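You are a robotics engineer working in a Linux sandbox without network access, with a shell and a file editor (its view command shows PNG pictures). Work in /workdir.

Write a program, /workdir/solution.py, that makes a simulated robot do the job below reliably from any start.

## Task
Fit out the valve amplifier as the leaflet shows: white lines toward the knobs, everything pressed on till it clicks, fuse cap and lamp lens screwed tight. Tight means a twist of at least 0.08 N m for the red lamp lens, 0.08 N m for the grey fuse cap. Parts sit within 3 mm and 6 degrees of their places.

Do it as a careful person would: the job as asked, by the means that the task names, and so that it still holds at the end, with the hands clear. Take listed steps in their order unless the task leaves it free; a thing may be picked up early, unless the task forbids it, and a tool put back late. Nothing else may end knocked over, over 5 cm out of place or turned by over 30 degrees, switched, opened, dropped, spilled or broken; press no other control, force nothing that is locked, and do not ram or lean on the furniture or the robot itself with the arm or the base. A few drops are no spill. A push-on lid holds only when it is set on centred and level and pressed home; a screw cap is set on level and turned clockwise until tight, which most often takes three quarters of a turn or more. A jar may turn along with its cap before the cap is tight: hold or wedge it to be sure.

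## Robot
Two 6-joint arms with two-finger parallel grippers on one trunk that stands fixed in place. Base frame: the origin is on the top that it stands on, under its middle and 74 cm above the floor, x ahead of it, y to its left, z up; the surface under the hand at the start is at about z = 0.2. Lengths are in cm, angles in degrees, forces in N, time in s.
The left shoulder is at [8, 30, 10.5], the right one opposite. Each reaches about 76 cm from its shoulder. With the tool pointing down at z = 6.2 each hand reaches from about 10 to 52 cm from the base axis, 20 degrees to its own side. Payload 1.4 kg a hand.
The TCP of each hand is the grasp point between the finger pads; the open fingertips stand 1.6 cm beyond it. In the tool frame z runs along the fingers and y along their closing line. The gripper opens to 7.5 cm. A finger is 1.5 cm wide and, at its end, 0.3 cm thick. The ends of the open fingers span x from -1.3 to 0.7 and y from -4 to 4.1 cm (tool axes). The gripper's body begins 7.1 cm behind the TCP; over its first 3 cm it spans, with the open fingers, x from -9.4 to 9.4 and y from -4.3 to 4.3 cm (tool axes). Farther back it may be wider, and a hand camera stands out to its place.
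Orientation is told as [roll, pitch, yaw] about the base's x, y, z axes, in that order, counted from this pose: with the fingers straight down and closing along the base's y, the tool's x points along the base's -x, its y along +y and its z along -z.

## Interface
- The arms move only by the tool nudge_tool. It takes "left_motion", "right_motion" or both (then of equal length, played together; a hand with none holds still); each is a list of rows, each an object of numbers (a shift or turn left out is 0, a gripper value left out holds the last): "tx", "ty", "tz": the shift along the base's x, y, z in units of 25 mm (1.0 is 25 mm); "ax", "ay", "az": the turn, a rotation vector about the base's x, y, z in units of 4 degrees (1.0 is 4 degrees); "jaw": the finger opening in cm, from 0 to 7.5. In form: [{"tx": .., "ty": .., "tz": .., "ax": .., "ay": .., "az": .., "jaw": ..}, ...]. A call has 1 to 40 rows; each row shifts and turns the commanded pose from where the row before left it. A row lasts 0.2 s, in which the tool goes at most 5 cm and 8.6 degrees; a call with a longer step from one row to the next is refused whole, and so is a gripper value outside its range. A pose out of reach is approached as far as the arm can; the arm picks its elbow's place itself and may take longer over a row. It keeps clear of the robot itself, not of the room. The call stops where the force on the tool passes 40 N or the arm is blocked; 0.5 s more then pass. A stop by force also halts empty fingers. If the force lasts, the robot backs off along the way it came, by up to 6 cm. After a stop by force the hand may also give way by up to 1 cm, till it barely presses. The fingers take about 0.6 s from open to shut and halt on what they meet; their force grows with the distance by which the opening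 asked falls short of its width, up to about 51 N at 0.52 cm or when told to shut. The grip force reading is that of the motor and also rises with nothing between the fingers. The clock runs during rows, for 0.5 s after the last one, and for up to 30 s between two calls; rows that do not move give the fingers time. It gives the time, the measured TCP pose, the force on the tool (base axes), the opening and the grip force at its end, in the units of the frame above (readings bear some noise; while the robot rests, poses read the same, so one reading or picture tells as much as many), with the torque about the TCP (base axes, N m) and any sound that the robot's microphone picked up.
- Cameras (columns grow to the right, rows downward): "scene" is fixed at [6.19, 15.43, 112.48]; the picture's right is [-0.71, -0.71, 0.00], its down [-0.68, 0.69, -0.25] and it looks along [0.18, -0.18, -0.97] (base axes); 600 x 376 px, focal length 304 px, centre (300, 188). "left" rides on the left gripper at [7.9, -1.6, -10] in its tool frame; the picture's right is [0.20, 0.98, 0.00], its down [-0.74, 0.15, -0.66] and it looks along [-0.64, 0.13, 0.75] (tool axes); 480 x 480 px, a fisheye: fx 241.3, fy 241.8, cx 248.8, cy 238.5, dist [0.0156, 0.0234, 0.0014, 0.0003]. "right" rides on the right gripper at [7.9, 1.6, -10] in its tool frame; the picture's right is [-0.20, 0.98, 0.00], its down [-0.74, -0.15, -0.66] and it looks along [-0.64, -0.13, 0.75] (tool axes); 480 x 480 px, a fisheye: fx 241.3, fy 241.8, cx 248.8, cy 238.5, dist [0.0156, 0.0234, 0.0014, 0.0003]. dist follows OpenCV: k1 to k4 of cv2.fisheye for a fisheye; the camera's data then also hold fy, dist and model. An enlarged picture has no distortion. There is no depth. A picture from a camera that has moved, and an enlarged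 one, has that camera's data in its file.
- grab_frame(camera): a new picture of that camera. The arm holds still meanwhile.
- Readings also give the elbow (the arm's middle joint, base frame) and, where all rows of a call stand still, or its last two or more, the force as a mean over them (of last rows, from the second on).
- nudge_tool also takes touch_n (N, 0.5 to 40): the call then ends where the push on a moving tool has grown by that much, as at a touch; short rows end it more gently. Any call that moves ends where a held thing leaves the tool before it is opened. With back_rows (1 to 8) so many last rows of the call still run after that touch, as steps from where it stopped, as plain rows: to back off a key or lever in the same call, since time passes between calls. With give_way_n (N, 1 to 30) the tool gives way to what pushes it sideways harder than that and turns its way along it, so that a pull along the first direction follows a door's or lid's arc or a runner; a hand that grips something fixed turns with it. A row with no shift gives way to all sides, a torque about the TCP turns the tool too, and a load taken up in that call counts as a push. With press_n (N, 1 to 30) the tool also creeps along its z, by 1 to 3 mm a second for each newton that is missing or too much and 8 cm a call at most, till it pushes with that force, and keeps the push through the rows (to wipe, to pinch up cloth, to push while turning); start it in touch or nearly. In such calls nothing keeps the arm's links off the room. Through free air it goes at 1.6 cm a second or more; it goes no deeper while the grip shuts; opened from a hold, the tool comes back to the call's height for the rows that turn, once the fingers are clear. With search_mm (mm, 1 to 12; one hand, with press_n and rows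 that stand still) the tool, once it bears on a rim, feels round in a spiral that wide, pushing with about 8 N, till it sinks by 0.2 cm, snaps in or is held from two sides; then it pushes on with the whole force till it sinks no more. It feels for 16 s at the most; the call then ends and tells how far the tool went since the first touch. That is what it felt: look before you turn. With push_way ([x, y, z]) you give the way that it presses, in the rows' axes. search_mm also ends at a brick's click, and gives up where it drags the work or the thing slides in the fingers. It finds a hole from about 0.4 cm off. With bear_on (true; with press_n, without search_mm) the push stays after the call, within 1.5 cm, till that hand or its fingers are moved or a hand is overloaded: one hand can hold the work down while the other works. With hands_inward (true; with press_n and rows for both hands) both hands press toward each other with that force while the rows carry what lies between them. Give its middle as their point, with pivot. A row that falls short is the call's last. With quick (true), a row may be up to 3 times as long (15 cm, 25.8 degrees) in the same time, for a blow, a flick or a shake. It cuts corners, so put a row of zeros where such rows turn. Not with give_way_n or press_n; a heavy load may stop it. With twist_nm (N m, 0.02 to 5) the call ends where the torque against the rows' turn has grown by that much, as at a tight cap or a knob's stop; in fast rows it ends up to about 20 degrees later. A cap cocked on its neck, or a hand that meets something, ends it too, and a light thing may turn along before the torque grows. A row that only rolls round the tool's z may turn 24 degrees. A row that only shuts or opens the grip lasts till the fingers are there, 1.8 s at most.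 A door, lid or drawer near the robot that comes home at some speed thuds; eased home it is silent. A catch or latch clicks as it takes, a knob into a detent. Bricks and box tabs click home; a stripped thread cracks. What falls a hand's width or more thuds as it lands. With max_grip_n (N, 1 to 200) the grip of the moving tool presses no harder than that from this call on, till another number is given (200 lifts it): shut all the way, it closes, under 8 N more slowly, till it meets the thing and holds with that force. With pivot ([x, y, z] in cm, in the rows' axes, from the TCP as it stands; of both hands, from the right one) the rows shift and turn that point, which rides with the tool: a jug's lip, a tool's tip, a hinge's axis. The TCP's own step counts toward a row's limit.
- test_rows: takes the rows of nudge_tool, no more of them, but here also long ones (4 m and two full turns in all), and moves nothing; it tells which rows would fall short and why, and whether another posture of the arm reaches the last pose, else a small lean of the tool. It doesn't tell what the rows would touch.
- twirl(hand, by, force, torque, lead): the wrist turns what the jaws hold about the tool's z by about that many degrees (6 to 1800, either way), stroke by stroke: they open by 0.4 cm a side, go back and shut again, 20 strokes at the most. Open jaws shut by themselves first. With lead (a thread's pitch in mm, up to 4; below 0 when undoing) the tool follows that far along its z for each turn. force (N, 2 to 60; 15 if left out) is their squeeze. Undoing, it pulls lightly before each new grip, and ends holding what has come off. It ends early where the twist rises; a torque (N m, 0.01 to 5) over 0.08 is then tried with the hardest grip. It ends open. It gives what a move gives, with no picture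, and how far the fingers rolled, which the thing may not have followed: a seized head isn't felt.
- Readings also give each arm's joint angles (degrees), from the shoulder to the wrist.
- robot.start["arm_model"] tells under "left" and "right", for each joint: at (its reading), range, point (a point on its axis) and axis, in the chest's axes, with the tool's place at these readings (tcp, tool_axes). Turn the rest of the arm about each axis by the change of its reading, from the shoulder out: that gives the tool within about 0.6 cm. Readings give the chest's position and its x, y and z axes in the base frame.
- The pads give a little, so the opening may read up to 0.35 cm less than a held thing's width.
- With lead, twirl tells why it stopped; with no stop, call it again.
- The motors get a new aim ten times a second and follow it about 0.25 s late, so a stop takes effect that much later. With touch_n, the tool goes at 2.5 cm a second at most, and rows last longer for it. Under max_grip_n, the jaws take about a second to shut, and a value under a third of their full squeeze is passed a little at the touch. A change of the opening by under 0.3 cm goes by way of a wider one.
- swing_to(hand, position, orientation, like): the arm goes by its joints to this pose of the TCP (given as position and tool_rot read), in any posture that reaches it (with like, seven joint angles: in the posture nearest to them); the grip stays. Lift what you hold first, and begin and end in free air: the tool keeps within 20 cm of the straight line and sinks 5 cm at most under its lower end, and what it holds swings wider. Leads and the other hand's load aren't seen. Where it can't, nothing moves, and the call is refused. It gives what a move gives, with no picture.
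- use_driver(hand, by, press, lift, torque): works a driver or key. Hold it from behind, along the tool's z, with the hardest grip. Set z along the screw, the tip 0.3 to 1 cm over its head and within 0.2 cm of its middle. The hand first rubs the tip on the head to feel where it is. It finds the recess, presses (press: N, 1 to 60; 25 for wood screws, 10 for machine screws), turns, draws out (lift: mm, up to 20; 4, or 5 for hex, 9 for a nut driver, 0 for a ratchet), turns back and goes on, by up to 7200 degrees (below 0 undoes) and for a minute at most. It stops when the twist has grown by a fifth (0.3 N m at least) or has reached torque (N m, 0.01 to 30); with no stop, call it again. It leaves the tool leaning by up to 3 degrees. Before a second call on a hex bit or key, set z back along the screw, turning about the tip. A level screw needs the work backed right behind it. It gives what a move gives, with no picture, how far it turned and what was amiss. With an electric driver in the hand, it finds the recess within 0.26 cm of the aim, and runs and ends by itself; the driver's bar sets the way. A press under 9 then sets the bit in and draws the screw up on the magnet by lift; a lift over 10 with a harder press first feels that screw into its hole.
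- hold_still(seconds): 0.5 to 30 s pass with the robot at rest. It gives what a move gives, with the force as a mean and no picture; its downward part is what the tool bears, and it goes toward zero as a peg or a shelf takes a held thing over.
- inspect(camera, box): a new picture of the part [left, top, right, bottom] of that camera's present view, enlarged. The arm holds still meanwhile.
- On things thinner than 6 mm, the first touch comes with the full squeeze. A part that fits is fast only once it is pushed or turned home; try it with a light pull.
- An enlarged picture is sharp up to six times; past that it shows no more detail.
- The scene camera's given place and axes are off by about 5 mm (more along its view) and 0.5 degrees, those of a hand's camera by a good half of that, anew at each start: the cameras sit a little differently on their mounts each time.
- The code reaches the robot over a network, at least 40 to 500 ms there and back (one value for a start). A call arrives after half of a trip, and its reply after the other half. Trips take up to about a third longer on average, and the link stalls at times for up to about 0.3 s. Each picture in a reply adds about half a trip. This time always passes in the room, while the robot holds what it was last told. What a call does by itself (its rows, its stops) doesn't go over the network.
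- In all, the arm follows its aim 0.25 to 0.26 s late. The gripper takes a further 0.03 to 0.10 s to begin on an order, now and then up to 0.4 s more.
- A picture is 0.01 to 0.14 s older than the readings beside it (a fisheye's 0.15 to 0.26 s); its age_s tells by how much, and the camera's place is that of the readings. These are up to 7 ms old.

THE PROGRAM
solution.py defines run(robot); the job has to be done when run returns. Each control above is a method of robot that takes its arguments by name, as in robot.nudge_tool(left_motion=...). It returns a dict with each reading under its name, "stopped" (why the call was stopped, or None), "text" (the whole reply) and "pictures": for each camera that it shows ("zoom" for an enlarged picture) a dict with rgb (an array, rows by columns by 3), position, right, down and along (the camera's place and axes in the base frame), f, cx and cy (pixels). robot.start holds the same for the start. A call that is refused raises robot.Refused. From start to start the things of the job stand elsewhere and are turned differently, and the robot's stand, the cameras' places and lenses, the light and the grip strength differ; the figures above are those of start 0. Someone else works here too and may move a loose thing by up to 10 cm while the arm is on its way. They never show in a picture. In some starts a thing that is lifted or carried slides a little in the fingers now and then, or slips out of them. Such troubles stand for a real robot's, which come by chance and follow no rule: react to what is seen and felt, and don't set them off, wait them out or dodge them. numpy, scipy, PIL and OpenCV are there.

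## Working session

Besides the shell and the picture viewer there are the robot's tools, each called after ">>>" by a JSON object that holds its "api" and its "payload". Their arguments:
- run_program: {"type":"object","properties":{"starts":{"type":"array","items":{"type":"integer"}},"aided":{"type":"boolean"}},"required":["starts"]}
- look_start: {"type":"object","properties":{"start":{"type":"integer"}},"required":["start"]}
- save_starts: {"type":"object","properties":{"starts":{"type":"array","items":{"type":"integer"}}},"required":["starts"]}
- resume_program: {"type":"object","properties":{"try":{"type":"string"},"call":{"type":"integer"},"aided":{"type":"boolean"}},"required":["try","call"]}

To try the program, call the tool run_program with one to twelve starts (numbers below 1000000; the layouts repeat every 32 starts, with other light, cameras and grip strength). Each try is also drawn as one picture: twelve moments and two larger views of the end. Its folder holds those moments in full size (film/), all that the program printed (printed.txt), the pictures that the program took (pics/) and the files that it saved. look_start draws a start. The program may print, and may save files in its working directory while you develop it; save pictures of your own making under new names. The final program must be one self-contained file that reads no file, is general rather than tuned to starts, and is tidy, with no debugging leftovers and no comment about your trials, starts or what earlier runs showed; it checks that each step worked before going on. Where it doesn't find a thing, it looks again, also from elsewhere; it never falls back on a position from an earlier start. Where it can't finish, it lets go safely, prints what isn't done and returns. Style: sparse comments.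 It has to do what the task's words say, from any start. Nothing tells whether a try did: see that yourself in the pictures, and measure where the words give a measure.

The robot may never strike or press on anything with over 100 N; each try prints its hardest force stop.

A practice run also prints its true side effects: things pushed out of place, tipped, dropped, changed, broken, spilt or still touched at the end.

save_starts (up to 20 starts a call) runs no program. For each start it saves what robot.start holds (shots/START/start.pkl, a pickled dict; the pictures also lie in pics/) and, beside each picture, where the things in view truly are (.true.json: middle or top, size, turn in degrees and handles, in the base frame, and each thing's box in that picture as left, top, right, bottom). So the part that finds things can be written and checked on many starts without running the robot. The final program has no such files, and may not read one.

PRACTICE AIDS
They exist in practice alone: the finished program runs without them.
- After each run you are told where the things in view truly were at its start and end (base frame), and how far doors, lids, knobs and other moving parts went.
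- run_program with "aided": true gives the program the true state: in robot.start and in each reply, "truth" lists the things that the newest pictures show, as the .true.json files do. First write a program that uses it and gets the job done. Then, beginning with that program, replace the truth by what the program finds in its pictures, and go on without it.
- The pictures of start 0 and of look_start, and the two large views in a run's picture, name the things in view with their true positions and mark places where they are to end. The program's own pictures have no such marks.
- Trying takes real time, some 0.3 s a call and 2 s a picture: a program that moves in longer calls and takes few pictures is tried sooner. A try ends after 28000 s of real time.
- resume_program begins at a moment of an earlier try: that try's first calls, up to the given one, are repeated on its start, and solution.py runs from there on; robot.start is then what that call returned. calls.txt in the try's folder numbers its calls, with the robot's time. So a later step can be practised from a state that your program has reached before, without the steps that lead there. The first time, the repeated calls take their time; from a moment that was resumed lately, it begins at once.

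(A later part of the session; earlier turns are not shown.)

```bash
cd /workdir; cat src/parts.py src/berths.py src/find.py
```

```text
# Colours as log(red / green), log(blue / green) and log brightness, then the spread of each.
BLUE = (-0.35, 0.44, 4.35, 0.13, 0.13, 0.4)
RED = (0.9, -0.19, 4.05, 0.22, 0.1, 0.4)
SCARLET = (1.1, -0.17, 4.4, 0.35, 0.1, 0.5)
BROWN = (0.35, -0.3, 4.05, 0.07, 0.1, 0.3)
BLACK = (0.0, -0.13, 3.65, 0.12, 0.12, 0.25)
GREY = (-0.01, -0.1, 4.3, 0.05, 0.06, 0.27)
MIRROR = (-0.02, -0.06, 4.48, 0.035, 0.045, 0.25)
SILVER = (-0.01, -0.04, 5.05, 0.03, 0.04, 0.4)
BRASS = (0.1, -0.48, 4.8, 0.04, 0.08, 0.5)
CREAM = (0.03, -0.23, 4.55, 0.06, 0.06, 0.35)


class Kind:
    """A sort of part. Its frame has z along its axis, from its foot, and x toward its white line.

    body: stretches (s, s, radius); grips: heights at which to hold it; line: (s, s, radius) of the white line;
    skin: rings (colour, s, radius, axial share of the normal, radius of what lies beside it);
    sketch: the edges that show from afar; slant: of its axis when it lies; doubt: how easily other things pass for it."""

    slant = doubt = 0.0

    def __init__(self, name, body, grips, shape, skin, line=None, sketch=None):
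        self.name, self.body, self.grips, self.shape, self.line = name, body, grips, shape, line
        self.length, self.radius = body[-1][1], max(r for _, _, r in body)
        self.standoff = min(self.length - grips[0], 3.2) + 2.6
        self.least_share = 0.42 if self.length > 4 else 0.55
        self.balls = np.array([(0, 0, s, r) for a, b, r in body for s in
                               np.linspace(min(a + 0.8 * r, (a + b) / 2), max(b - 0.8 * r, (a + b) / 2), math.ceil((b - a) / r))])
        spots = []
        for colour, s, r, lean, beside in skin:
            for angle in (45, 135, 225, 315) if lean else (-35, -12, 12, 35):
                way, out = spin(2, angle)[:, 0], spin(2, angle if lean else math.copysign(90, angle))[:, 0]
                spots.append((s * UP + r * way, lean * UP + math.sqrt(1 - lean ** 2) * way, s * UP + beside * out, colour[:3], colour[3:]))
        colours = [ring[0] for ring in skin]
        patches = np.float32([[colour == each for each in dict.fromkeys(colours)] for colour in colours]).repeat(4, 0)
        self.skin, self.patches, self.sketch = np.float32(spots).swapaxes(0, 1), patches / patches.sum(0), sketch or shape


def valve(name, colour, bulb, grips, glass, dome):
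    top = bulb[-1][1]
    crown = [v for a in np.radians([0, 12, 25, 40, 55, 70]) for v in (top - 1.15 * (1 - math.sin(a)), dome * math.cos(a))]
    rings, flanks = [(1.4, 1.5, 1.5), (3.4, 1.5, 1), (top - 1.15, dome, 0.3)], [(1.5, 1.5, 1.5, 3.3, 1.5), (1, *crown)]
    opaque = [(1.4, 3.4, 1.5), (top - 1.15, top - 0.6, dome - 0.11), (4.3, top - 2, 1.15)]
    shape = Shape(rings + [(4.3, 1.2, 0.5), (top - 2, 1.2, 0.3)], flanks + [glass], opaque)
    sketch = Shape(rings, flanks + [(0.7, 4.4, 1.05, top - 2, 1.05)], opaque)
    skin = [(colour, 1.9, 1.5, 0, 2.1), (colour, 2.9, 1.5, 0, 2.1), (GREY, 4.9, 1.15, 0, 1.9), (GREY, top - 2.6, 1.15, 0, 1.9),
            (MIRROR, top - 0.8, dome - 0.1, 0, 2.1), (MIRROR, top - 0.3, 0.95, 0.85, 2.1)]
    return Kind(name, [(0, 1.4, 1.0), (1.4, 3.4, 1.5)] + bulb, grips, shape, skin, (1.65, 3.15, 1.53), sketch)


def button(name, radius, height, grip, side, top):
    shape = Shape([(0, radius - 0.01, 1), (height, radius - 0.09, 1)], [(1, 0, radius, height - 0.1, radius)],
                  [(0, height - 0.1, radius - 0.01)])
    skin = [(top, height, r, 1, radius + 0.4) for r in (0.2, radius - 0.4)] + [(side, height / 2, radius, 0, radius + 0.5)]
    return Kind(name, [(0, height, radius)], (grip,), shape, skin)


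CAPACITOR = Kind("blue capacitor", [(0, 1.4, 1.0), (1.4, 2.6, 1.5), (2.6, 8.9, 1.75)], (6.4, 5.0, 7.8),
                 Shape([(1.4, 1.5, 1), (2.6, 1.72, 1), (8.88, 1.66, 0.6), (8.92, 1.35, 1)],
                       [(1, 1.5, 1.5, 2.5, 1.5), (1, 2.8, 1.75, 8.7, 1.75)], [(1.4, 2.6, 1.5), (2.6, 8.8, 1.74), (8, 8.9, 1.65)]),
                 [(BLUE, 3.3, 1.75, 0, 2.3), (BLUE, 8.2, 1.75, 0, 2.3), (BLUE, 8.9, 1.55, 1, 2.3), (BLACK, 1.9, 1.5, 0, 2.1),
                  (SILVER, 8.9, 0.8, 1, 1.55)], (3.2, 8.3, 1.78))
SMALL = valve("small red valve", RED, [(3.4, 7.8, 1.4)], (5.0, 5.9), (0.5, 3.6, 1.43, 6.6, 1.43), 1.42)
TALL = valve("tall black valve", BLACK, [(3.4, 10.0, 1.65)], (6.8, 5.4, 8.1), (0.5, 4.2, 1.65, 8.6, 1.65), 1.62)
BIG = valve("big brown valve", BROWN, [(3.4, 5.5, 1.8), (5.5, 8.9, 2.2), (8.9, 11.6, 1.6)], (7.7,),
            (0.4, 3.6, 1.45, 5, 1.78, 7.2, 2.2, 8, 2.2, 8.6, 2.05, 9.8, 1.5), 1.5)
CAN = Kind("screening can", [(0, 8.5, 1.9)], (6.4, 7.4),
           Shape([(0, 1.92, 1), (8.5, 1.7, 1), (8.5, 0.78, 1)], [(1, 0, 1.92, 1, 1.92, 1.2, 1.88, 8.1, 1.88)],
                 [(0, 8.2, 1.88), (8, 8.5, 1.7)]),
           [(SILVER, 8.5, 1.25, 1, 2.3), (SILVER, 8.5, 1.25, 1, 0.2), (GREY, 7.0, 1.9, 0, 2.5)])
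FUSE = Kind("fuse", [(0, 3.2, 0.3)], (2.9,),
            Shape([(3.2, 0.27, 1), (2.6, 0.31, 0.5), (0.6, 0.31, 0.5), (0, 0.27, 1)], [(1, 0, 0.305, 3.2, 0.305)], [(0, 3.2, 0.3)]),
            [(SILVER, 1.0, 0.3, 0, 0.8), (SILVER, 2.3, 0.3, 0, 0.8), (SILVER, 3.2, 0.05, 1, 0.7)])
CAP = button("grey fuse cap", 1.1, 2.3, 1.6, GREY, SILVER)
LENS = button("red lamp lens", 1.13, 1.9, 1.4, RED, SCARLET)
BIG_KNOB = button("big cream knob", 1.58, 2.0, 1.35, CREAM, BRASS)
KNOB = button("small black knob", 1.09, 2.0, 1.35, BLACK, BRASS)
BIG.slant, CAP.doubt = 6.0, 0.1
PAD = np.array([-0.2, 0.0, 1.0])  # the point of the tool that is laid on a part's axis


def grasp_poses(turn, tilt, height):
    """Tool poses in a part's frame. At turn 0 the camera is on the white line's side; tilt lowers the camera."""
    turn, tilt, height = np.broadcast_arrays(turn, tilt, height)
    G = np.zeros(turn.shape + (4, 4))
    G[..., :3, :3] = spin(2, turn + 180) @ spin(1, -tilt) @ TOOL_DOWN
    G[..., :3, 3] = height[..., None] * UP - G[..., :3, :3] @ PAD
    G[..., 3, 3] = 1
    return G


class Berth:
    """Where a part belongs: a mark to aim by, its foot's rise over that when home, and how far above home it meets rims."""

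    def __init__(self, name, kind, mark, place, rise, *rims, hold="click"):
        self.name, self.kind, self.mark, self.place, self.rims, self.entry, self.hold = name, kind, mark, place, rims, rims[0], hold
        self.T = pose(spin(2, 180), place + rise * UP)


PIN_HOLE = Shape([(0, 0.16, 0.6)], [], [(-2, -1, 0.01)])
SOCKET = Cluster([(Shape([(-1.5, 1.65, 0.4), (-0.12, 1.65, 0.7), (0, 1.53, 0.7), (0, 0.43, 1)], [(0.7, -1.5, 1.65, -0.12, 1.65)],
                         [(-1.5, -0.12, 1.65), (-0.2, 0, 1.53)]), np.zeros(3))]
                 + [(PIN_HOLE, 0.875 * spin(2, 22.5 + 45 * k)[:, 0]) for k in range(8)])
SHAFT = Shape([(0.2, 0.3, 1), (1.33, 0.3, 1), (1.5, 0.13, 1)], [(1, 0.2, 0.3, 1.33, 0.3)], [(0, 1.33, 0.3)])
LAMP = Shape([(0, 0.75, 1), (0.92, 0.75, 1), (1.08, 0.6, 1), (1.08, 0.4, 1)], [(1, 0, 0.75, 0.92, 0.75)],
             [(0, 0.92, 0.75), (0.9, 1.08, 0.6), (1, 1.35, 0.4)])
HOLDER = Shape([(0, 0.73, 1), (2.1, 0.73, 1), (2.2, 0.65, 0.4), (2.2, 0.45, 0.4), (2.1, 0.35, 1)], [(1, 0, 0.73, 2.1, 0.73)],
               [(0, 2.1, 0.73)])
LEAFLET = ([Berth("rear socket %d" % (k + 1), CAPACITOR, SOCKET, SOCKETS[5 + k], -1.37, 1.37) for k in (0, 1)]
           + [Berth("socket %d" % (k + 1), SMALL, SOCKET, SOCKETS[k], -1.37, 1.37) for k in (0, 1)]
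           + [Berth("socket %d" % (k + 1), CAN, SMALL.shape, SOCKETS[k] - 1.37 * UP, -0.1, 7.9) for k in (0, 1)]
           + [Berth("socket %d" % (k + 1), kind, SOCKET, SOCKETS[k], -1.37, 1.37) for k, kind in ((2, BIG), (3, BIG), (4, TALL))]
           + [Berth("the fuse holder", FUSE, HOLDER, FRONT[4], 0.05, 2.15, hold="rest"),
              Berth("the lamp", LENS, LAMP, FRONT[3], 0.37, 1.1, 0.6, hold="screw"),
              Berth("the fuse holder", CAP, HOLDER, FRONT[4], 1.68, 1.57, 0.52, hold="screw")]
           + [Berth("the %s shaft" % name, kind, SHAFT, FRONT[k], 0.35, 1.15)
              for k, (name, kind) in enumerate((("volume", BIG_KNOB), ("bass", KNOB), ("treble", KNOB)))])
RACK = [Berth("the rack", None, Shape([(0, 1.08, 1)], [], [(-2, -1, 0.01)]), place, -1.4, 1.4, hold="rest") for place in RACK_HOLES]


def wrap(angle):
    return (angle + 180) % 360 - 180


def raised(T, height):
    return pose(p=height * UP) @ T


class Part:
    """One part: its pose, if known, and the sides on which its white line may yet be."""

    def __init__(self, kind):
        self.kind, self.fitted, self.seats, self.grasps = kind, False, {}, {}
        self.forget()

    def forget(self):
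        self.T, self.berth = None, None
        self.unseen = np.full(360, self.kind.line is not None)

    @property
    def middle(self):
        return apply(self.T, self.kind.length / 2 * UP)

    @property
    def upright(self):
        return self.T[2, 2] > 0.9

    def solids(self, T=None):
        T = self.T if T is None else T
        return [Solid(T @ pose(p=(0, 0, (a + b) / 2)), (r, (b - a) / 2)) for a, b, r in self.kind.body]

    def find_line(self, views, T):
        """The pose turned so that its x points to the white line, or else to where that most likely is."""
        if not self.kind.line:
            return T, True
        turn, bare = white_line(self.kind, views, T)
        if turn is not None:
            self.unseen[:] = False
            return T @ pose(spin(2, turn)), True
        if self.unseen.any() or bare[0]:
            self.unseen = self.unseen & ~bare if (self.unseen & ~bare).any() else ~bare
            turn = int(np.argmax(np.cos(np.radians(np.arange(360)[:, None] - np.flatnonzero(self.unseen))).sum(1) + 999 * self.unseen))
            self.unseen, T = np.roll(self.unseen, -turn), T @ pose(spin(2, turn))
        return T, False


def features(view, blur):
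    """For each pixel: its colour as in the colour table, and the doubled direction of its edge."""
    tone = np.log(cv2.GaussianBlur(view.rgb.astype(np.float32), (0, 0), max(0.5 * blur, 0.7)) + 12)
    gx, gy = (cv2.Sobel(tone, -1, k, 1 - k) * max(blur, 1.4) / 8 for k in (1, 0))
    xx, yy, xy = (gx * gx).sum(-1), (gy * gy).sum(-1), (gx * gy).sum(-1)
    edge = cv2.GaussianBlur(np.dstack([xx - yy, 2 * xy, xx + yy]), (0, 0), max(0.6 * blur, 0.7))
    colour = tone @ np.float32([(1, 0, 1 / 3), (-1, -1, 1 / 3), (0, 1, 1 / 3)])
    return colour, edge[..., :2] / (edge[..., 2:] + 0.02)


def edge_fit(kind, foot, axis, view, maps, shown):
    """For N poses, the weighted fit of all four sides of the outline to the edges in one view, and the weight."""
    eye = view.eye.astype(np.float32)
    spacing = min(0.9, 0.25 * kind.length)
    P, across, weight = kind.sketch.outline(foot, axis, eye, spacing)
    uv = view.project(P)
    u, v = np.moveaxis(view.project(P + 0.002 * np.cross(across, eye - P)) - uv, -1, 0)
    edge = view.read(uv, maps[1])
    fit = (edge[..., 0] * (v * v - u * u) - 2 * edge[..., 1] * u * v) / (u * u + v * v + 1e-9)
    weight = weight * shown(P, uv) / weight.sum(1, keepdims=True)
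    _, _, angle, slope, side, _ = kind.sketch.table(spacing)
    angle = np.where(side == 0, angle, side * (math.pi / 2 - np.arctan(slope)))
    sides = np.maximum(np.cos(angle[:, None] - np.arange(4) * math.pi / 2), 0) ** 2
    each = (np.maximum((fit * weight) @ sides, 0) + 0.006) / (weight @ sides + 0.03)
    return np.stack([4 / (1 / (each + 0.08)).sum(1) * weight.sum(1), weight.sum(1)])[..., None]


def colour_fit(kind, foot, axis, view, maps, shown):
    """For N poses, how well each of the part's colours shows and stands out in one view, weighted, and the weights."""
    spot, normal, beside, tint, spread = kind.skin
    R, out, high = facing(foot, axis, view.eye.astype(np.float32))
    p = spot.T[:, None]
    d = np.stack([out, 0 * out, high]) - p
    P = foot[:, None] + spot @ R
    uv = view.project(P)
    square = (d * normal.T[:, None]).sum(0) / np.hypot(d[0], d[2])
    weight = np.clip(2 * square - 0.3, 0, 1) * ~kind.shape.hidden(p, d) * shown(P, uv)
    colour = view.read(uv, maps[0])
    fit = 1 / (1 + ((((colour - tint) / spread) ** 2).sum(-1) / 4.5) ** 2)
    fit = np.maximum(fit, 0.4 * normal[:, 2] * (colour[..., 2] > 5.25))
    change = (colour - view.read(view.project(foot[:, None] + beside @ R), maps[0])) ** 2 @ np.float32((120, 120, 25))
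    return np.stack([fit * weight * change / (change + 1), weight]) @ kind.patches


def gather(fit, sets, views, blur):
    """Sums a fit over the views that show each pose; sets are (kind, middles, axes)."""
    sums = [np.zeros((2, len(middle), kind.patches.shape[1]), np.float32) for kind, middle, _ in sets]
    for view in views:
        maps = None
        for (kind, middle, axis), total in zip(sets, sums):
            top = middle + 0.8 * kind.radius * UP
            seen = np.flatnonzero(view.inside(view.project(top)) & (view.scale(top) > 4))
            _, first, back = np.unique(np.rint(top[seen]) @ (1e6, 1e3, 1), return_index=True, return_inverse=True)
            seen = seen[view.sees(top[seen[first]])[back]]
            for at in range(0, len(seen), 1500):
                k = seen[at:at + 1500]
                maps = maps or features(view, blur * np.median(view.scale(middle[seen])))
                foot, up = np.float32([middle[k] - axis[k] * kind.length / 2, axis[k]])
                total[:, k] += fit(kind, foot, up, view, maps, lambda P, uv: view.inside(uv)) / (1 + (view.doubt / blur) ** 2)
    return sums


def colour_score(sums):
    share = sums[1] / (sums[1] + 0.5) + 0.2
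    share[:, 0] = 1.2
    return np.exp(1.6 * (np.log((sums[0] + 0.025) / (sums[1] + 0.1)) * share).sum(1) / share.sum(1))


def edge_score(sums):
    return np.sqrt(sums[0, :, 0] / (sums[1, :, 0] + 0.35))


def likeness(kind, T, views, shifts):
    """How much like a part of this kind the views look at a pose: over 0.2 for most that are one."""
    colours, edges = np.zeros((2, 1, 1)), np.zeros((2, 1, 1))
    for view, shift in zip(views, shifts):
        foot, axis = np.float32([[T[:3, 3] + shift], [T[:3, 2]]])
        scale = min(14 / min(kind.radius, 1), view.scale(foot[0]))
        patch = view.patch(foot[0] + axis[0] * kind.length / 2, 0.6 * kind.length + 2, scale)
        given = kind, foot, axis, patch, features(patch, 2.0), lambda P, uv: view.sees(P)
        colours, edges = colours + colour_fit(*given), edges + edge_fit(*given)
    return float(colour_score(colours)[0] * edge_score(edges)[0])


def ground(P):
    """Height of the table, the rack or the chassis under each point."""
    x, y = np.abs(P[..., 0]), P[..., 1]
    return np.where((x < 11.5) & (abs(y) < 16), DECK, np.where((x < 12.7) & (y > 20) & (y < 32.4), RACK_TOP, MAT / 2))


def foot_height(kind, P):
    floor = ground(P)
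    return np.where((floor == RACK_TOP) & (kind.length > 3) & (kind is not CAN), 0.6 if kind.line else MAT, floor)


def grounded(kind, T):
    """A pose set plumb on what is under it, or for a lying part kept from sinking in."""
    middle = apply(T, kind.length / 2 * UP)
    if T[2, 2] > 0.9:
        return pose(frame(UP, T[:3, 0]), (middle[0], middle[1], foot_height(kind, middle)))
    return raised(T, max(MAT / 2 + kind.radius - 0.03 * kind.slant - middle[2], 0))


def resting_poses(kind, cells, step, lying):
    """Middles and axes of a part at rest about the cells of a 2 cm grid."""
    count = round(2 / step)
    fine = np.array([(i, j, 0) for i in range(count) for j in range(count)]) * 2 / count - (1 - 1 / count, 1 - 1 / count, 0)
    P = (cells[:, None] + fine).reshape(-1, 3)
    if not lying:
        P[:, 2] = foot_height(kind, P) + kind.length / 2
        return P, np.tile(UP, (len(P), 1))
    P[:, 2] = ground(P) + kind.radius
    turns = spin(2, np.linspace(0, 360, max(12, round(2.4 * kind.length / step)), endpoint=False))
    middle, axis = np.repeat(P, len(turns), 0), np.tile(turns[:, :, 0], (len(P), 1))
    rise = ground(middle + 0.4 * kind.length * axis) - ground(middle - 0.4 * kind.length * axis)
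    axis = unit(axis + np.clip(rise * 2 / kind.length, -1.2, 1.2)[:, None] * UP)
    middle[:, 2] = np.where(rise == 0, middle[:, 2], 0.9 + np.abs(axis[:, 2]) * kind.length / 2)
    return middle, axis


def propose(wanted, views, cells):
    """Rough poses of parts among the cells, as (kind, pose); wanted are (kind, lying)."""
    rough = []
    for coarse, step in ((False, 0.5), (True, 1.0)):
        sets = [(kind, *resting_poses(kind, cells, step, lying)) for kind, lying in wanted if (lying and kind.length > 4) == coarse]
        colours = [colour_score(sums) for sums in gather(colour_fit, sets, views, 0.5 * step)]
        picks = [np.argsort(-score)[:8000] for score in colours]
        sets = [(kind, middle[k], axis[k]) for (kind, middle, axis), k in zip(sets, picks)]
        for (kind, middle, axis), colour, k, edges in zip(sets, colours, picks, gather(edge_fit, sets, views, 0.5 * step)):
            score = colour[k] * edge_score(edges)
            least = 0.15 * score.max()
            for _ in range(8):
                k = score.argmax()
                if score[k] > least:
                    rough.append((kind, pose(frame(axis[k]), middle[k] - axis[k] * kind.length / 2)))
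                score[(np.linalg.norm(middle - middle[k], axis=1) < 1.3 + 0.15 * kind.length) & (axis @ axis[k] > 0.6)] = 0
    return rough


def at_rest(kind, T, aside, up=0.3, turn=3.0):
    """What is known of a part that rests about so many cm from a pose."""
    middle = pose(p=(0, 0, kind.length / 2))
    turn = turn * np.array((1, 1, 0.3) if abs(T[2, 2]) > 0.9 else (2, 2, 2.7))
    known = near(T @ middle, (aside, aside, up), turn)
    return lambda X: known(X @ middle)


def examine(kind, T, views):
    """Refines a rough pose in the views that show it best; gives its likeness and the pose."""
    spots = apply(T, kind.balls[:, :3]) + 0.7 * kind.radius * UP
    worth = np.array([view.sees(spots).mean() * min(view.scale(spots[0]) - 4, 10) / (1 + view.doubt) for view in views])
    views = [views[k] for k in np.argsort(-worth)[:4] if worth[k] > 0.3 * worth.max()]
    if worth.max() < 1:
        return 0.0, T
    T, _, shifts = align(kind.sketch, views, T, at_rest(kind, T, 0.4), (1.2, 0.5), 0.3 * min(kind.radius, 1))
    return likeness(kind, T, views, shifts), T


def scrutinise(kind, T, views, known=None, reach=1.0):
    """Fits a part to near views: how well they bear it out (over 0 if it is there), its pose, and the views' shifts."""
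    T, share, shifts = align(kind.shape, views, T, known or at_rest(kind, T, 0.4, 0.1 if T[2, 2] > 0.9 else 0.2),
                             (reach, 0.4 * reach, 0.15), 0.15 * min(1.0, 2 * kind.radius))
    return share - kind.least_share + 0.1 * math.log(likeness(kind, T, views, shifts) / 0.15 + 1e-3), T, shifts


def overlap(kind, T, other, U):
    gaps = np.linalg.norm(apply(T, kind.balls[:, :3])[:, None] - apply(U, other.balls[:, :3]), axis=-1)
    return (gaps < 0.8 * (kind.balls[:, 3:] + other.balls[:, 3])).any()
```

```bash
cd /workdir; cat src/station.py src/plan.py
```

```text
BLANKET = box((-45, -70, 0), (40, 70, 12.5))  # all that parts not yet found may take up


def work_area():
    """Places on the table where loose parts may be."""
    P = lattice(np.array([-0.5, 1.0, 0.0]), (34, 47), 2.0).reshape(-1, 3)
    P[:, 2] = ground(P) + 1.4
    return P[np.hypot(P[:, 0], P[:, 1]) < 53]


class Station:
    """The robot at its bench: where things are, how to get about and how to look."""

    def __init__(self, robot):
        self.robot, self.rng = robot, np.random.default_rng(1)
        self.arms = [Arm(robot, hand) for hand in SIDE]
        self.scene = View(robot.start["pictures"]["scene"])
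        self.body, self.fixed, self.studs, self.parts = [], [], stud_solids(), [Part(berth.kind) for berth in LEAFLET]
        self.unknown, self.way_out = [BLANKET], None

    def other(self, arm):
        return self.arms[arm is self.arms[0]]

    def loose(self, but=None):
        return [s for part in self.parts if part is not but and part.T is not None for s in part.solids()]

    def things(self, but=None):
        return self.fixed + self.studs + self.loose(but)

    def room(self, arm, q, solids=None, most=6.0, **hand):
        """Clearance of an arm in each of the postures q."""
        if not len(q):
            return np.zeros(0)
        P, radii = arm.balls(q, **hand)
        if solids is None:
            solids = self.things() + self.unknown + self.other(arm).solids()
        return np.min([clearance(P, radii, solids, most), (P[..., 2] - radii).min(1) - MAT, arm.camera_room(q), arm.leeway(q)], 0)

    def go(self, arm, q, jaw=None):
        arm.jaw = arm.jaw if jaw is None else jaw
        solids = self.things() + self.unknown + self.other(arm).solids()
        arm.travel(route(arm.q, q, lambda via: self.room(arm, via, solids), self.rng), jaw)

    def park(self, arm):
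        if np.abs(arm.q - arm.parked).max() > 5:
            self.go(arm, arm.parked)

    def stand_clear(self):
        """Raises the arms and swings them out of the scene camera's way."""
        bench = lattice(np.array([35.0, -5, 6]), (15, 36), 3.0).reshape(-1, 3)
        for arm in self.arms:
            parks = RAISED + np.outer((75, 95, 115, 135), (SIDE[arm.hand], 0, 0, 0, 0, 0))
            arm.parked = max(parks, key=lambda q: in_sight(bench, self.scene.eye, arm.solids(q=q)).mean() - abs(q[0]) / 1500)
            here = fk(arm.hand, arm.q)
            q, margin = ik(arm.hand, np.array([nudged(here, np.array([0, 0, 12, 0, -lean, 0])) for lean in range(20, 65, 5)]))
            arm.travel([arm.q, q[np.argmax(np.minimum(margin, 3))], RAISED, arm.parked])

    def overlook(self, place=None, half=None):
        """A picture of the scene camera: all of it, or enlarged about a place."""
        scene = self.scene
        if place is None:
            view = View(self.robot.grab_frame(camera="scene")["pictures"]["scene"], scene.T)
        else:
            whole = np.array(scene.rgb.shape[1::-1])
            size = whole * np.clip(half * scene.scale(place) / whole[1], 1 / 12, 0.49)
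            uv = np.clip(scene.project(place), size, whole - size)
            frame_box = [float(v) for v in np.clip(np.r_[uv - size, uv + size], 0, np.tile(whole, 2))]
            view = View(self.robot.inspect(camera="scene", box=frame_box)["pictures"]["zoom"], scene.T)
        view.screens, view.doubt = self.fixed + self.arms[0].solids(5.0) + self.arms[1].solids(5.0), 0.07
        return view

    def look(self, arm, place, half):
        view = arm.look(place, half)
        arms = arm.fingers() + arm.solids(5.0)[:2] + self.other(arm).solids(5.0, load=False)
        view.screens = self.fixed + [solid for solid in arms if solid.distance(view.eye[None])[0] > 0]
        return view

    def find_chassis(self):
        """Places the scene camera and the robot in the bench frame, if the sockets show."""
        scene = self.scene
        for guess in guess_chassis(View(self.robot.grab_frame(camera="scene")["pictures"]["scene"]))[:10]:
            scene.T = inv(guess) @ scene.told
            view = self.overlook(SOCKETS.mean(0), 15)
            told = view.T
            seen = sight_sockets(view, SOCKETS, 2.0, (3, 3))
            if seen and len(seen[0]) >= 5:
                break
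        else:
            return False

        def shift(x):
            return pose(spin(2, x[8]), (x[6], x[7], 0))

        def misfit(x):
            pixels = view.project(seen[0], nudged(shift(x) @ told, x)) - seen[1]
            return np.r_[pixels.ravel() / 0.1, x / (0.5, 0.5, 0.8, 0.4, 0.4, 0.4, 20, 20, 20)]
        x = least_squares(misfit, np.zeros(9)).x
        scene.T = nudged(shift(x) @ scene.T, x)
        stand = shift(x) @ inv(guess)
        self.body = body_solids(stand)
        self.fixed = chassis_solids() + bench_solids() + self.body
        for arm in self.arms:
            arm.stand = stand
            arm.set_error(arm.error)
        return True

    def postures(self, arm, low, high, count):
        """Random postures with the tool in a box, and the camera's pose in each."""
        rng, T = self.rng, np.tile(np.eye(4), (count, 1, 1))
        T[:, :3, :3] = (spin(2, rng.uniform(-180, 180, count)) @ spin(1, -rng.uniform(0, 55, count))
                        @ spin(2, rng.uniform(-120, 120, count)) @ TOOL_DOWN)
        T[:, :3, 3] = rng.uniform(low, high, (count, 3))
        q, margin = arm.joints_for(T)
        return q[margin > 6], T[margin > 6]

    def calibrate(self, arm, count=8):
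        """Learns an arm's errors by looking at the empty sockets in postures that differ widely."""
        q, T = self.postures(arm, (-16, -22, 16), (9, 22, 25), 20000)
        eye = (T @ arm.mount)[:, :3, 3]
        seen = arm.faces(T, SOCKETS) & (unit(eye[:, None] - SOCKETS)[..., 2] > 0.6)
        q = q[(seen.sum(1) >= 6) & (eye[:, 0] < 6)][:600]
        q = q[self.room(arm, q) > 3]
        for _ in range(3):
            if len(q) < count:
                break
            picks = [np.argmin(np.abs(q - np.median(q, 0)).sum(1))]
            while len(picks) < count - len(arm.sights):
                picks.append(np.linalg.norm((q[:, None] - q[picks]) / q.std(0), axis=-1).min(1).argmax())
            todo, q = list(q[picks]), np.delete(q, picks, 0)
            while todo:
                self.go(arm, todo.pop(0))
                arm.wait()
                view = arm.look()
                seen = sight_sockets(view, SOCKETS, 2.8, (1.5, 4))
                if seen:
                    arm.learn(view, seen[0])
                todo.sort(key=lambda goal: apart(goal, arm.q))
            if len(arm.sights) >= count - 1:
                return
        if len(arm.sights) < 4:
            raise Snag("the %s hand's camera does not find the sockets" % arm.hand)

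    def cover(self, look, cells, half):
        """Enlarged pictures from one viewpoint that take in the cells."""
        views, least = [], min(8, len(cells) / 8)
        while len(cells) > least and len(views) < 9:
            beside = np.linalg.norm(cells[:, None] - cells, axis=-1) < 0.9 * half
            group = beside[beside.sum(1).argmax()]
            if group.sum() <= least:
                break
            views.append(look(cells[group].mean(0) + 2 * UP, half))
            cells = cells[~group & ~(views[-1].sees(cells) & views[-1].sees(cells + 5 * UP))]
        return views

    def survey(self, cells, visits):
        """Pictures that show the cells from several sides."""
        cells = cells[clearance(cells[:, None], np.array([0.4]), self.fixed) > 0]
        scene = self.scene
        scene.screens = self.fixed + self.arms[0].solids(5.0) + self.arms[1].solids(5.0)
        views = self.cover(self.overlook, cells[scene.sees(cells)], 16)
        options = []
        for arm in self.arms:
            q, T = self.postures(arm, cells.min(0) + (-12, -12, 16), cells.max(0) + (8, 12, 30), 5000)
            clear = np.flatnonzero(self.room(arm, q[:260]) > 4)[:120]
            for goal, eye, seen in zip(q[clear], (T[clear] @ arm.mount)[:, :3, 3], arm.faces(T[clear], cells)):
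                way = unit(eye - cells)
                worth = seen * np.clip(4 * way[:, 2] - 2, 0, 1) * np.clip((62 - np.linalg.norm(eye - cells, axis=1)) / 20, 0, 1)
                worth[worth > 0] *= in_sight(cells[worth > 0], eye, self.things())
                options.append((arm, goal, way, worth))
        for _ in range(visits if options else 0):
            seen = np.array([view.sees(cells) for view in views] + [np.zeros(len(cells))])
            ways = np.array([unit(view.eye - cells) for view in views] + [cells])
            need = 0.3 ** (seen / np.maximum((seen * ((ways[:, None] * ways).sum(-1) > 0.97)).sum(1), 1)).sum(0)
            gains = [need * worth * np.clip(8 * (1 - (seen * (ways * way).sum(-1)).max(0)), 0, 1) for _, _, way, worth in options]
            best = int(np.argmax([gain.sum() for gain in gains]))
            arm, goal = options.pop(best)[:2]
            if gains[best].sum() < 0.006 * len(cells) or not options:
                break
            self.reach(arm, goal)
            arm.wait()
            views += self.cover(lambda place, half: self.look(arm, place, half), cells[gains[best] > 0.02], 17)
        return views

    def reach(self, arm, q, jaw=None):
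        """Takes an arm to a posture; the other arm makes way if need be."""
        other = self.other(arm)
        if self.room(arm, np.linspace(arm.q, q, 12), other.solids()).min() < 3.5:
            self.park(other)
        try:
            self.go(arm, q, jaw)
        except NoWay:
            self.park(other)
            self.go(arm, q, jaw)


TURNS = np.arange(-180, 180, 10.0)
TILTS = np.array([-70, -60, -50, -40, -25, -10, 0, 10, 15, 20, 30, 40, 45, 50, 55, 60, 65, 70.0])
OPENINGS = ((2.4, 0.0), (1.3, 1.0), (0.7, 2.5))  # how much wider than a part the fingers open, and what that costs
FRONT_PLACES = lattice((-23, 4, 0), (2, 32), 2.0)[::2, ::2].reshape(-1, 3)
ALL_PLACES = lattice((-1, -2, MAT / 2), (24, 38), 4.0).reshape(-1, 3)
SUMS = (np.arange(36)[:, None] + np.arange(36) + 18) % 36  # where the sum of two turns stands among the turns
REGRASP = 6.0
NO_LOAD = np.zeros((0, 4))


def backed(T, distance):
    return T @ pose(p=(0, 0, -distance))


def turned(T, turns):
    """A pose turned about its own z axis by each of the angles."""
    return T @ np.array([pose(R) for R in spin(2, turns)])


def grasps(kind):
    """The grasps by which a part may be set in, by turn, tilt and height, and what each costs."""
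    turn, tilt, grip = np.meshgrid(TURNS, TILTS, np.arange(len(kind.grips)), indexing="ij")
    return grasp_poses(turn, tilt, np.array(kind.grips)[grip]), np.abs(tilt - 20) / 30 + 2 * (tilt < -15) + 0.3 * grip


def rake_trail(arm, kind, place, end):
    """Poses of a long part that goes down behind a place in the gap, along the gap, and up; it leans toward the arm."""
    way = np.sign(end - place[1])
    along = np.linspace(place[1] - 3.8 * way, end, round(abs(end - place[1]) / 2 + 3))
    aside = math.copysign(2.15 - kind.radius, place[0] - GAP)
    feet = [(GAP, along[0], 8.0)] + [(GAP + aside * (k > 1), y, 0.9) for k, y in enumerate(along)]
    feet += [(GAP, end - way, 0.9), (GAP, end - way, 8.0)]
    return [pose(spin(0, (y - arm.shoulder[1]) * (0.3 + 0.05 * z)), (x, y, z)) for x, y, z in feet]


class Planner(Station):
    """Chooses arms, grasps and viewpoints."""

    def obstacles(self, arm, part):
        other = self.other(arm)
        return self.things(part) + other.solids(q=other.parked)

    def effort(self, arm, T, ways, solids, jaw):
        """What it costs to work at each of the tool poses T and to pass through those of the ways; inf if it can't be done."""
        q, margin = arm.joints_for(np.array([T] + ways))
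        margin = np.minimum(margin[0], margin.min(0) + 2)
        room = np.where(margin > 4.5, 2.0, -1.0)
        for each in q:
            ok = room > 0
            room[ok] = np.minimum(room[ok], self.room(arm, each[ok], solids, 2.0, jaw=jaw, load=NO_LOAD))
        ok, cost = room > 0, np.full(room.shape, np.inf)
        if ok.any():
            q = q[:, ok]
            body = np.min([clearance(*arm.balls(each, jaw, NO_LOAD), self.body, 5.0) for each in q] + [arm.leeway(q[0]) - 2], 0)
            cost[ok] = (np.maximum(20 - margin[ok], 0) / 12 + 2.5 * np.maximum(1.1 - room[ok], 0) ** 3 + 0.4 * (5 - body) ** 2
                        + np.abs(q[0]) @ (0, 0, 0, 0, 1 / 60, 1 / 250) + np.maximum(np.abs(q[0, :, 0]) - 85, 0) / 8)
        return cost

    def pick_costs(self, arm, part, T, jaw):
        ok = (T[..., 2, 2] < -0.3) & (np.abs(T[..., 2, 1]) < 0.45)
        cost, T = np.full(ok.shape, np.inf), T[ok]
        ways = [backed(T, part.kind.standoff), raised(T, 3.0)]
        cost[ok] = self.effort(arm, T, ways, self.obstacles(arm, part), jaw) + 5 * np.abs(T[:, 2, 1])
        return cost

    def place_costs(self, arm, part, berth, T):
        ways = [raised(T, berth.entry + 1.5), backed(T, part.kind.standoff - 0.5)]
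        return self.effort(arm, T, ways, self.obstacles(arm, part), 2 * part.kind.radius + 1.2)

    def aim_for(self, part, berth):
        self.weigh(part, lambda arm, G: self.place_costs(arm, part, berth, berth.T @ G))
        part.seats = {berth: np.where((TURNS != 0) & bool(part.kind.line), np.inf, 0), **part.seats}

    def weigh(self, part, final_costs):
        """Works out what it costs to finish with a part: from each turn in a free hole of the rack, and from each grasp."""
        kind, (G, awkward), part.seats = part.kind, grasps(part.kind), {}
        direct = {arm: final_costs(arm, G) + awkward for arm in self.arms}
        part.grasps = {arm: cost if kind.line else cost[SUMS].min(0) for arm, cost in direct.items()}
        for hole in RACK if kind.line else []:
            if clearance(apply(hole.T, kind.balls[None, :, :3]), kind.balls[:, 3], self.loose(part))[0] > 1:
                there = {arm: self.place_costs(arm, part, hole, hole.T @ G)[SUMS] for arm in self.arms}
                onward = np.min([(there[arm] + direct[arm]).min((1, 2, 3)) for arm in self.arms], 0)
                part.seats[hole] = onward = np.minimum(onward, 2 * REGRASP) + REGRASP
                for arm in self.arms:
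                    part.grasps[arm] = np.minimum(part.grasps[arm], (there[arm].T + onward).T.min(0) + awkward)

    def plan_grasp(self, part):
        """The cheapest way to take a part for setting it in: (cost, arm, tool pose in the part's frame, jaw)."""
        G, best = grasps(part.kind)[0], (np.inf, None, None, None)
        lines = np.r_[0, np.flatnonzero(part.unseen[::10])]
        for gap, extra in OPENINGS:
            for arm in self.arms if best[0] > 2 + extra else []:
                jaw = 2 * part.kind.radius + gap
                total = self.pick_costs(arm, part, part.T @ G, jaw) + extra + np.mean([np.roll(part.grasps[arm], k, 0) for k in lines], 0)
                if total.min() < best[0]:
                    best = total.min(), arm, G.reshape(-1, 4, 4)[total.argmin()], jaw
        return best

    def rests(self, part, places):
        """Poses in which a part may be put down on the way, and the cost of taking it on from each."""
        kind, things, upright = part.kind, self.things(part), not part.kind.line
        turns = [np.eye(3)] if upright else spin(2, TURNS[::3]) @ spin(1, -90 + kind.slant)
        high = kind.length / 2 if upright else kind.radius - 0.03 * kind.slant
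        P = np.array([pose(R, place + high * UP - R[:, 2] * kind.length / 2) for place in places for R in turns])
        P = P[clearance(np.array([apply(T, kind.balls[:, :3]) for T in P]), kind.balls[:, 3], things) > 2.5]
        onward = np.full(len(P), np.inf)
        for arm in self.arms:
            pick = self.pick_costs(arm, part, P[:, None, None] @ grasps(kind)[0][::6, :, 0], 2 * kind.radius + 2.4)
            onward = np.minimum(onward, (pick.min(1) + part.grasps[arm][..., 0].mean(0)).min(1))
        return P, np.minimum(onward, 35)

    def plan_rest(self, arm, part, G, rests):
        """The cheapest tool pose for putting down a part that is held by the grasp G, and its cost."""
        turns = TURNS[::18 if part.kind.line else 1] - math.degrees(math.atan2(-G[0, 1], G[1, 1]))
        T = rests[0][:, None] @ turned(np.eye(4), turns) @ G
        cost = self.pick_costs(arm, part, T, 2 * part.kind.radius + 1.6) + rests[1][:, None]
        return (cost.min(), T.reshape(-1, 4, 4)[cost.argmin()]) if cost.size else (np.inf, None)

    def plan_relay(self, part, rests, shallow):
        """Like plan_grasp, for bringing a part to one of the rests first; the fingers stop so many cm short."""
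        kind, best, step = part.kind, (np.inf, None, None, None), 5.0 if shallow else 10.0
        heights = kind.grips + (kind.length - 0.6,) if part.upright else np.linspace(0.22, 0.88, 7) * kind.length
        turn, tilt, height = np.meshgrid(np.arange(-180, 180, step), np.arange(-140, 141, step), heights, indexing="ij")
        G = backed(grasp_poses(turn, tilt, height), shallow)
        for arm in self.arms:
            pick = np.array([self.pick_costs(arm, part, part.T @ G, 2 * kind.radius + gap) + extra for gap, extra in OPENINGS])
            pick += np.abs(height - kind.grips[0]) / 2.5 + 2 * (np.abs(height / kind.length - 0.54) > 0.3) + 4 * shallow
            for count, flat in enumerate(np.argsort(pick.min((0, 1)), axis=None)[:60]):
                j, k = np.unravel_index(flat, pick.shape[2:])
                wide, i = np.unravel_index(pick[..., j, k].argmin(), pick.shape[:2])
                cost = 1.5 * pick[wide, i, j, k] + 4
                if cost + count / 2 < best[0]:
                    cost += self.plan_rest(arm, part, G[i, j, k], rests)[0]
                    if cost < best[0]:
                        best = cost, arm, G[i, j, k], 2 * kind.radius + OPENINGS[wide][0]
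        return best

    def plan(self, part):
        """What plan_grasp or plan_relay gives, whichever is cheaper; and for the latter, the rests."""
        best = self.plan_grasp(part), None
        for dear, places, shallows in ((15 if part.kind.line else 8, FRONT_PLACES, [0]), (25, ALL_PLACES, [0, 0.3, 0.6])):
            rests = None
            for shallow in shallows:
                if best[0][0] > dear + 25 * shallow and not part.berth:
                    rests = rests or self.rests(part, places)
                    best = min(best, (self.plan_relay(part, rests, shallow), rests), key=lambda each: each[0][0])
        return best

    def trail_costs(self, poker, place, end, arm, G):
        T = [each @ G for each in rake_trail(arm, poker.kind, place, end)]
        return self.effort(arm, T[1], T, self.obstacles(arm, poker), 2 * poker.kind.radius)

    def plan_rake(self, part):
        """A long part whose foot can push a part out of the gap behind the chassis, and the y to push it to."""
        pokers = [each for each in self.parts if each.kind in (SMALL, TALL, CAPACITOR) and each.T is not None and not each.fitted]
        for end in (-22, 22):
            for poker in pokers:
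                self.weigh(poker, lambda arm, G: self.trail_costs(poker, part.middle, end, arm, G)[SUMS].min(0))
            for choice in ([poker for poker in pokers if poker.upright], pokers):
                costs = [self.plan(poker)[0][0] for poker in choice]
                if min(costs, default=np.inf) < 40:
                    return choice[np.argmin(costs)], end
        raise Stuck("nothing reaches the %s behind the chassis" % part.kind.name)

    def plan_strokes(self, part, berth):
        """The arm and the tool poses, in clockwise order, of the longest stroke that turns a cap."""
        turn, tilt = np.meshgrid(np.arange(180, -180, -5.0), (0, 10, 15, 20, 25, 30, 40))
        T, best = berth.T @ grasp_poses(turn, tilt, np.array(part.kind.grips[0])), (6, None, None)
        for arm in self.arms:
            cost = self.effort(arm, raised(T, -0.25), [raised(T, 2.0)], self.obstacles(arm, part), 2 * part.kind.radius + 1.6)
            for row, poses in zip(cost, T):
                for limit in (1.5, 2.2, 3.0, 4.0):
                    edges = np.flatnonzero(np.diff(np.r_[0, row < limit, 0]))
                    for a, b in edges.reshape(-1, 2):
                        a, b = max(a, (a + b) // 2 - 15), min(b, (a + b) // 2 + 16)
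                        worth = (b - a) * 4 / (1 + limit)
                        if worth > best[0]:
                            best = worth, arm, poses[a:b]
        if best[1] is None:
            raise Snag("no room to turn the " + part.kind.name)
        return best[1:]

    def viewpoint(self, arms, points, dislike, screens):
        """The arm and posture from which to see the points; dislike rates the directions from them to the camera."""
        place, best = points.mean(0), (np.inf, None, None)
        for arm in arms:
            x, y, _ = place - arm.shoulder
            q = self.rng.uniform((-65, -40, 35, -80, -80, -110), (65, 80, 165, 82, 80, 110), (60000, 6))
            q[:, 0] += np.clip(math.degrees(math.atan2(y, x)), -70, 70)
            q[0] = arm.q
            T = arm.pose_at(q)
            eye = T[:, :3] @ arm.mount[:, 3]
            sight, far = (unit(place - eye)[:, None] @ T[:, :3, :3])[:, 0], np.linalg.norm(place - eye, axis=1)
            ok = (sight @ arm.mount[:3, 2] > 0.73) & (sight[:, 0] > -0.33) & (far > 19) & (far < 56) & (eye[:, 2] > place[2] + 5)
            q, eye = q[ok], eye[ok]
            cost = dislike(unit(eye - place)) + far[ok] / 22 + apart(q, arm.q) / 100
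            for solid in screens + self.other(arm).solids(5.5, load=False):
                for point in points:
                    cost[solid.hides(eye, point)] += 2.5
            order = np.argsort(cost)[:500]
            solids = self.things() + self.other(arm).solids() + [box((-45, -70, 0), (40, 70, 10))] + self.unknown
            order = order[self.room(arm, q[order], solids) > 3]
            if len(order) and cost[order[0]] < best[0]:
                best = cost[order[0]], arm, q[order[0]]
        return best[1:]
```

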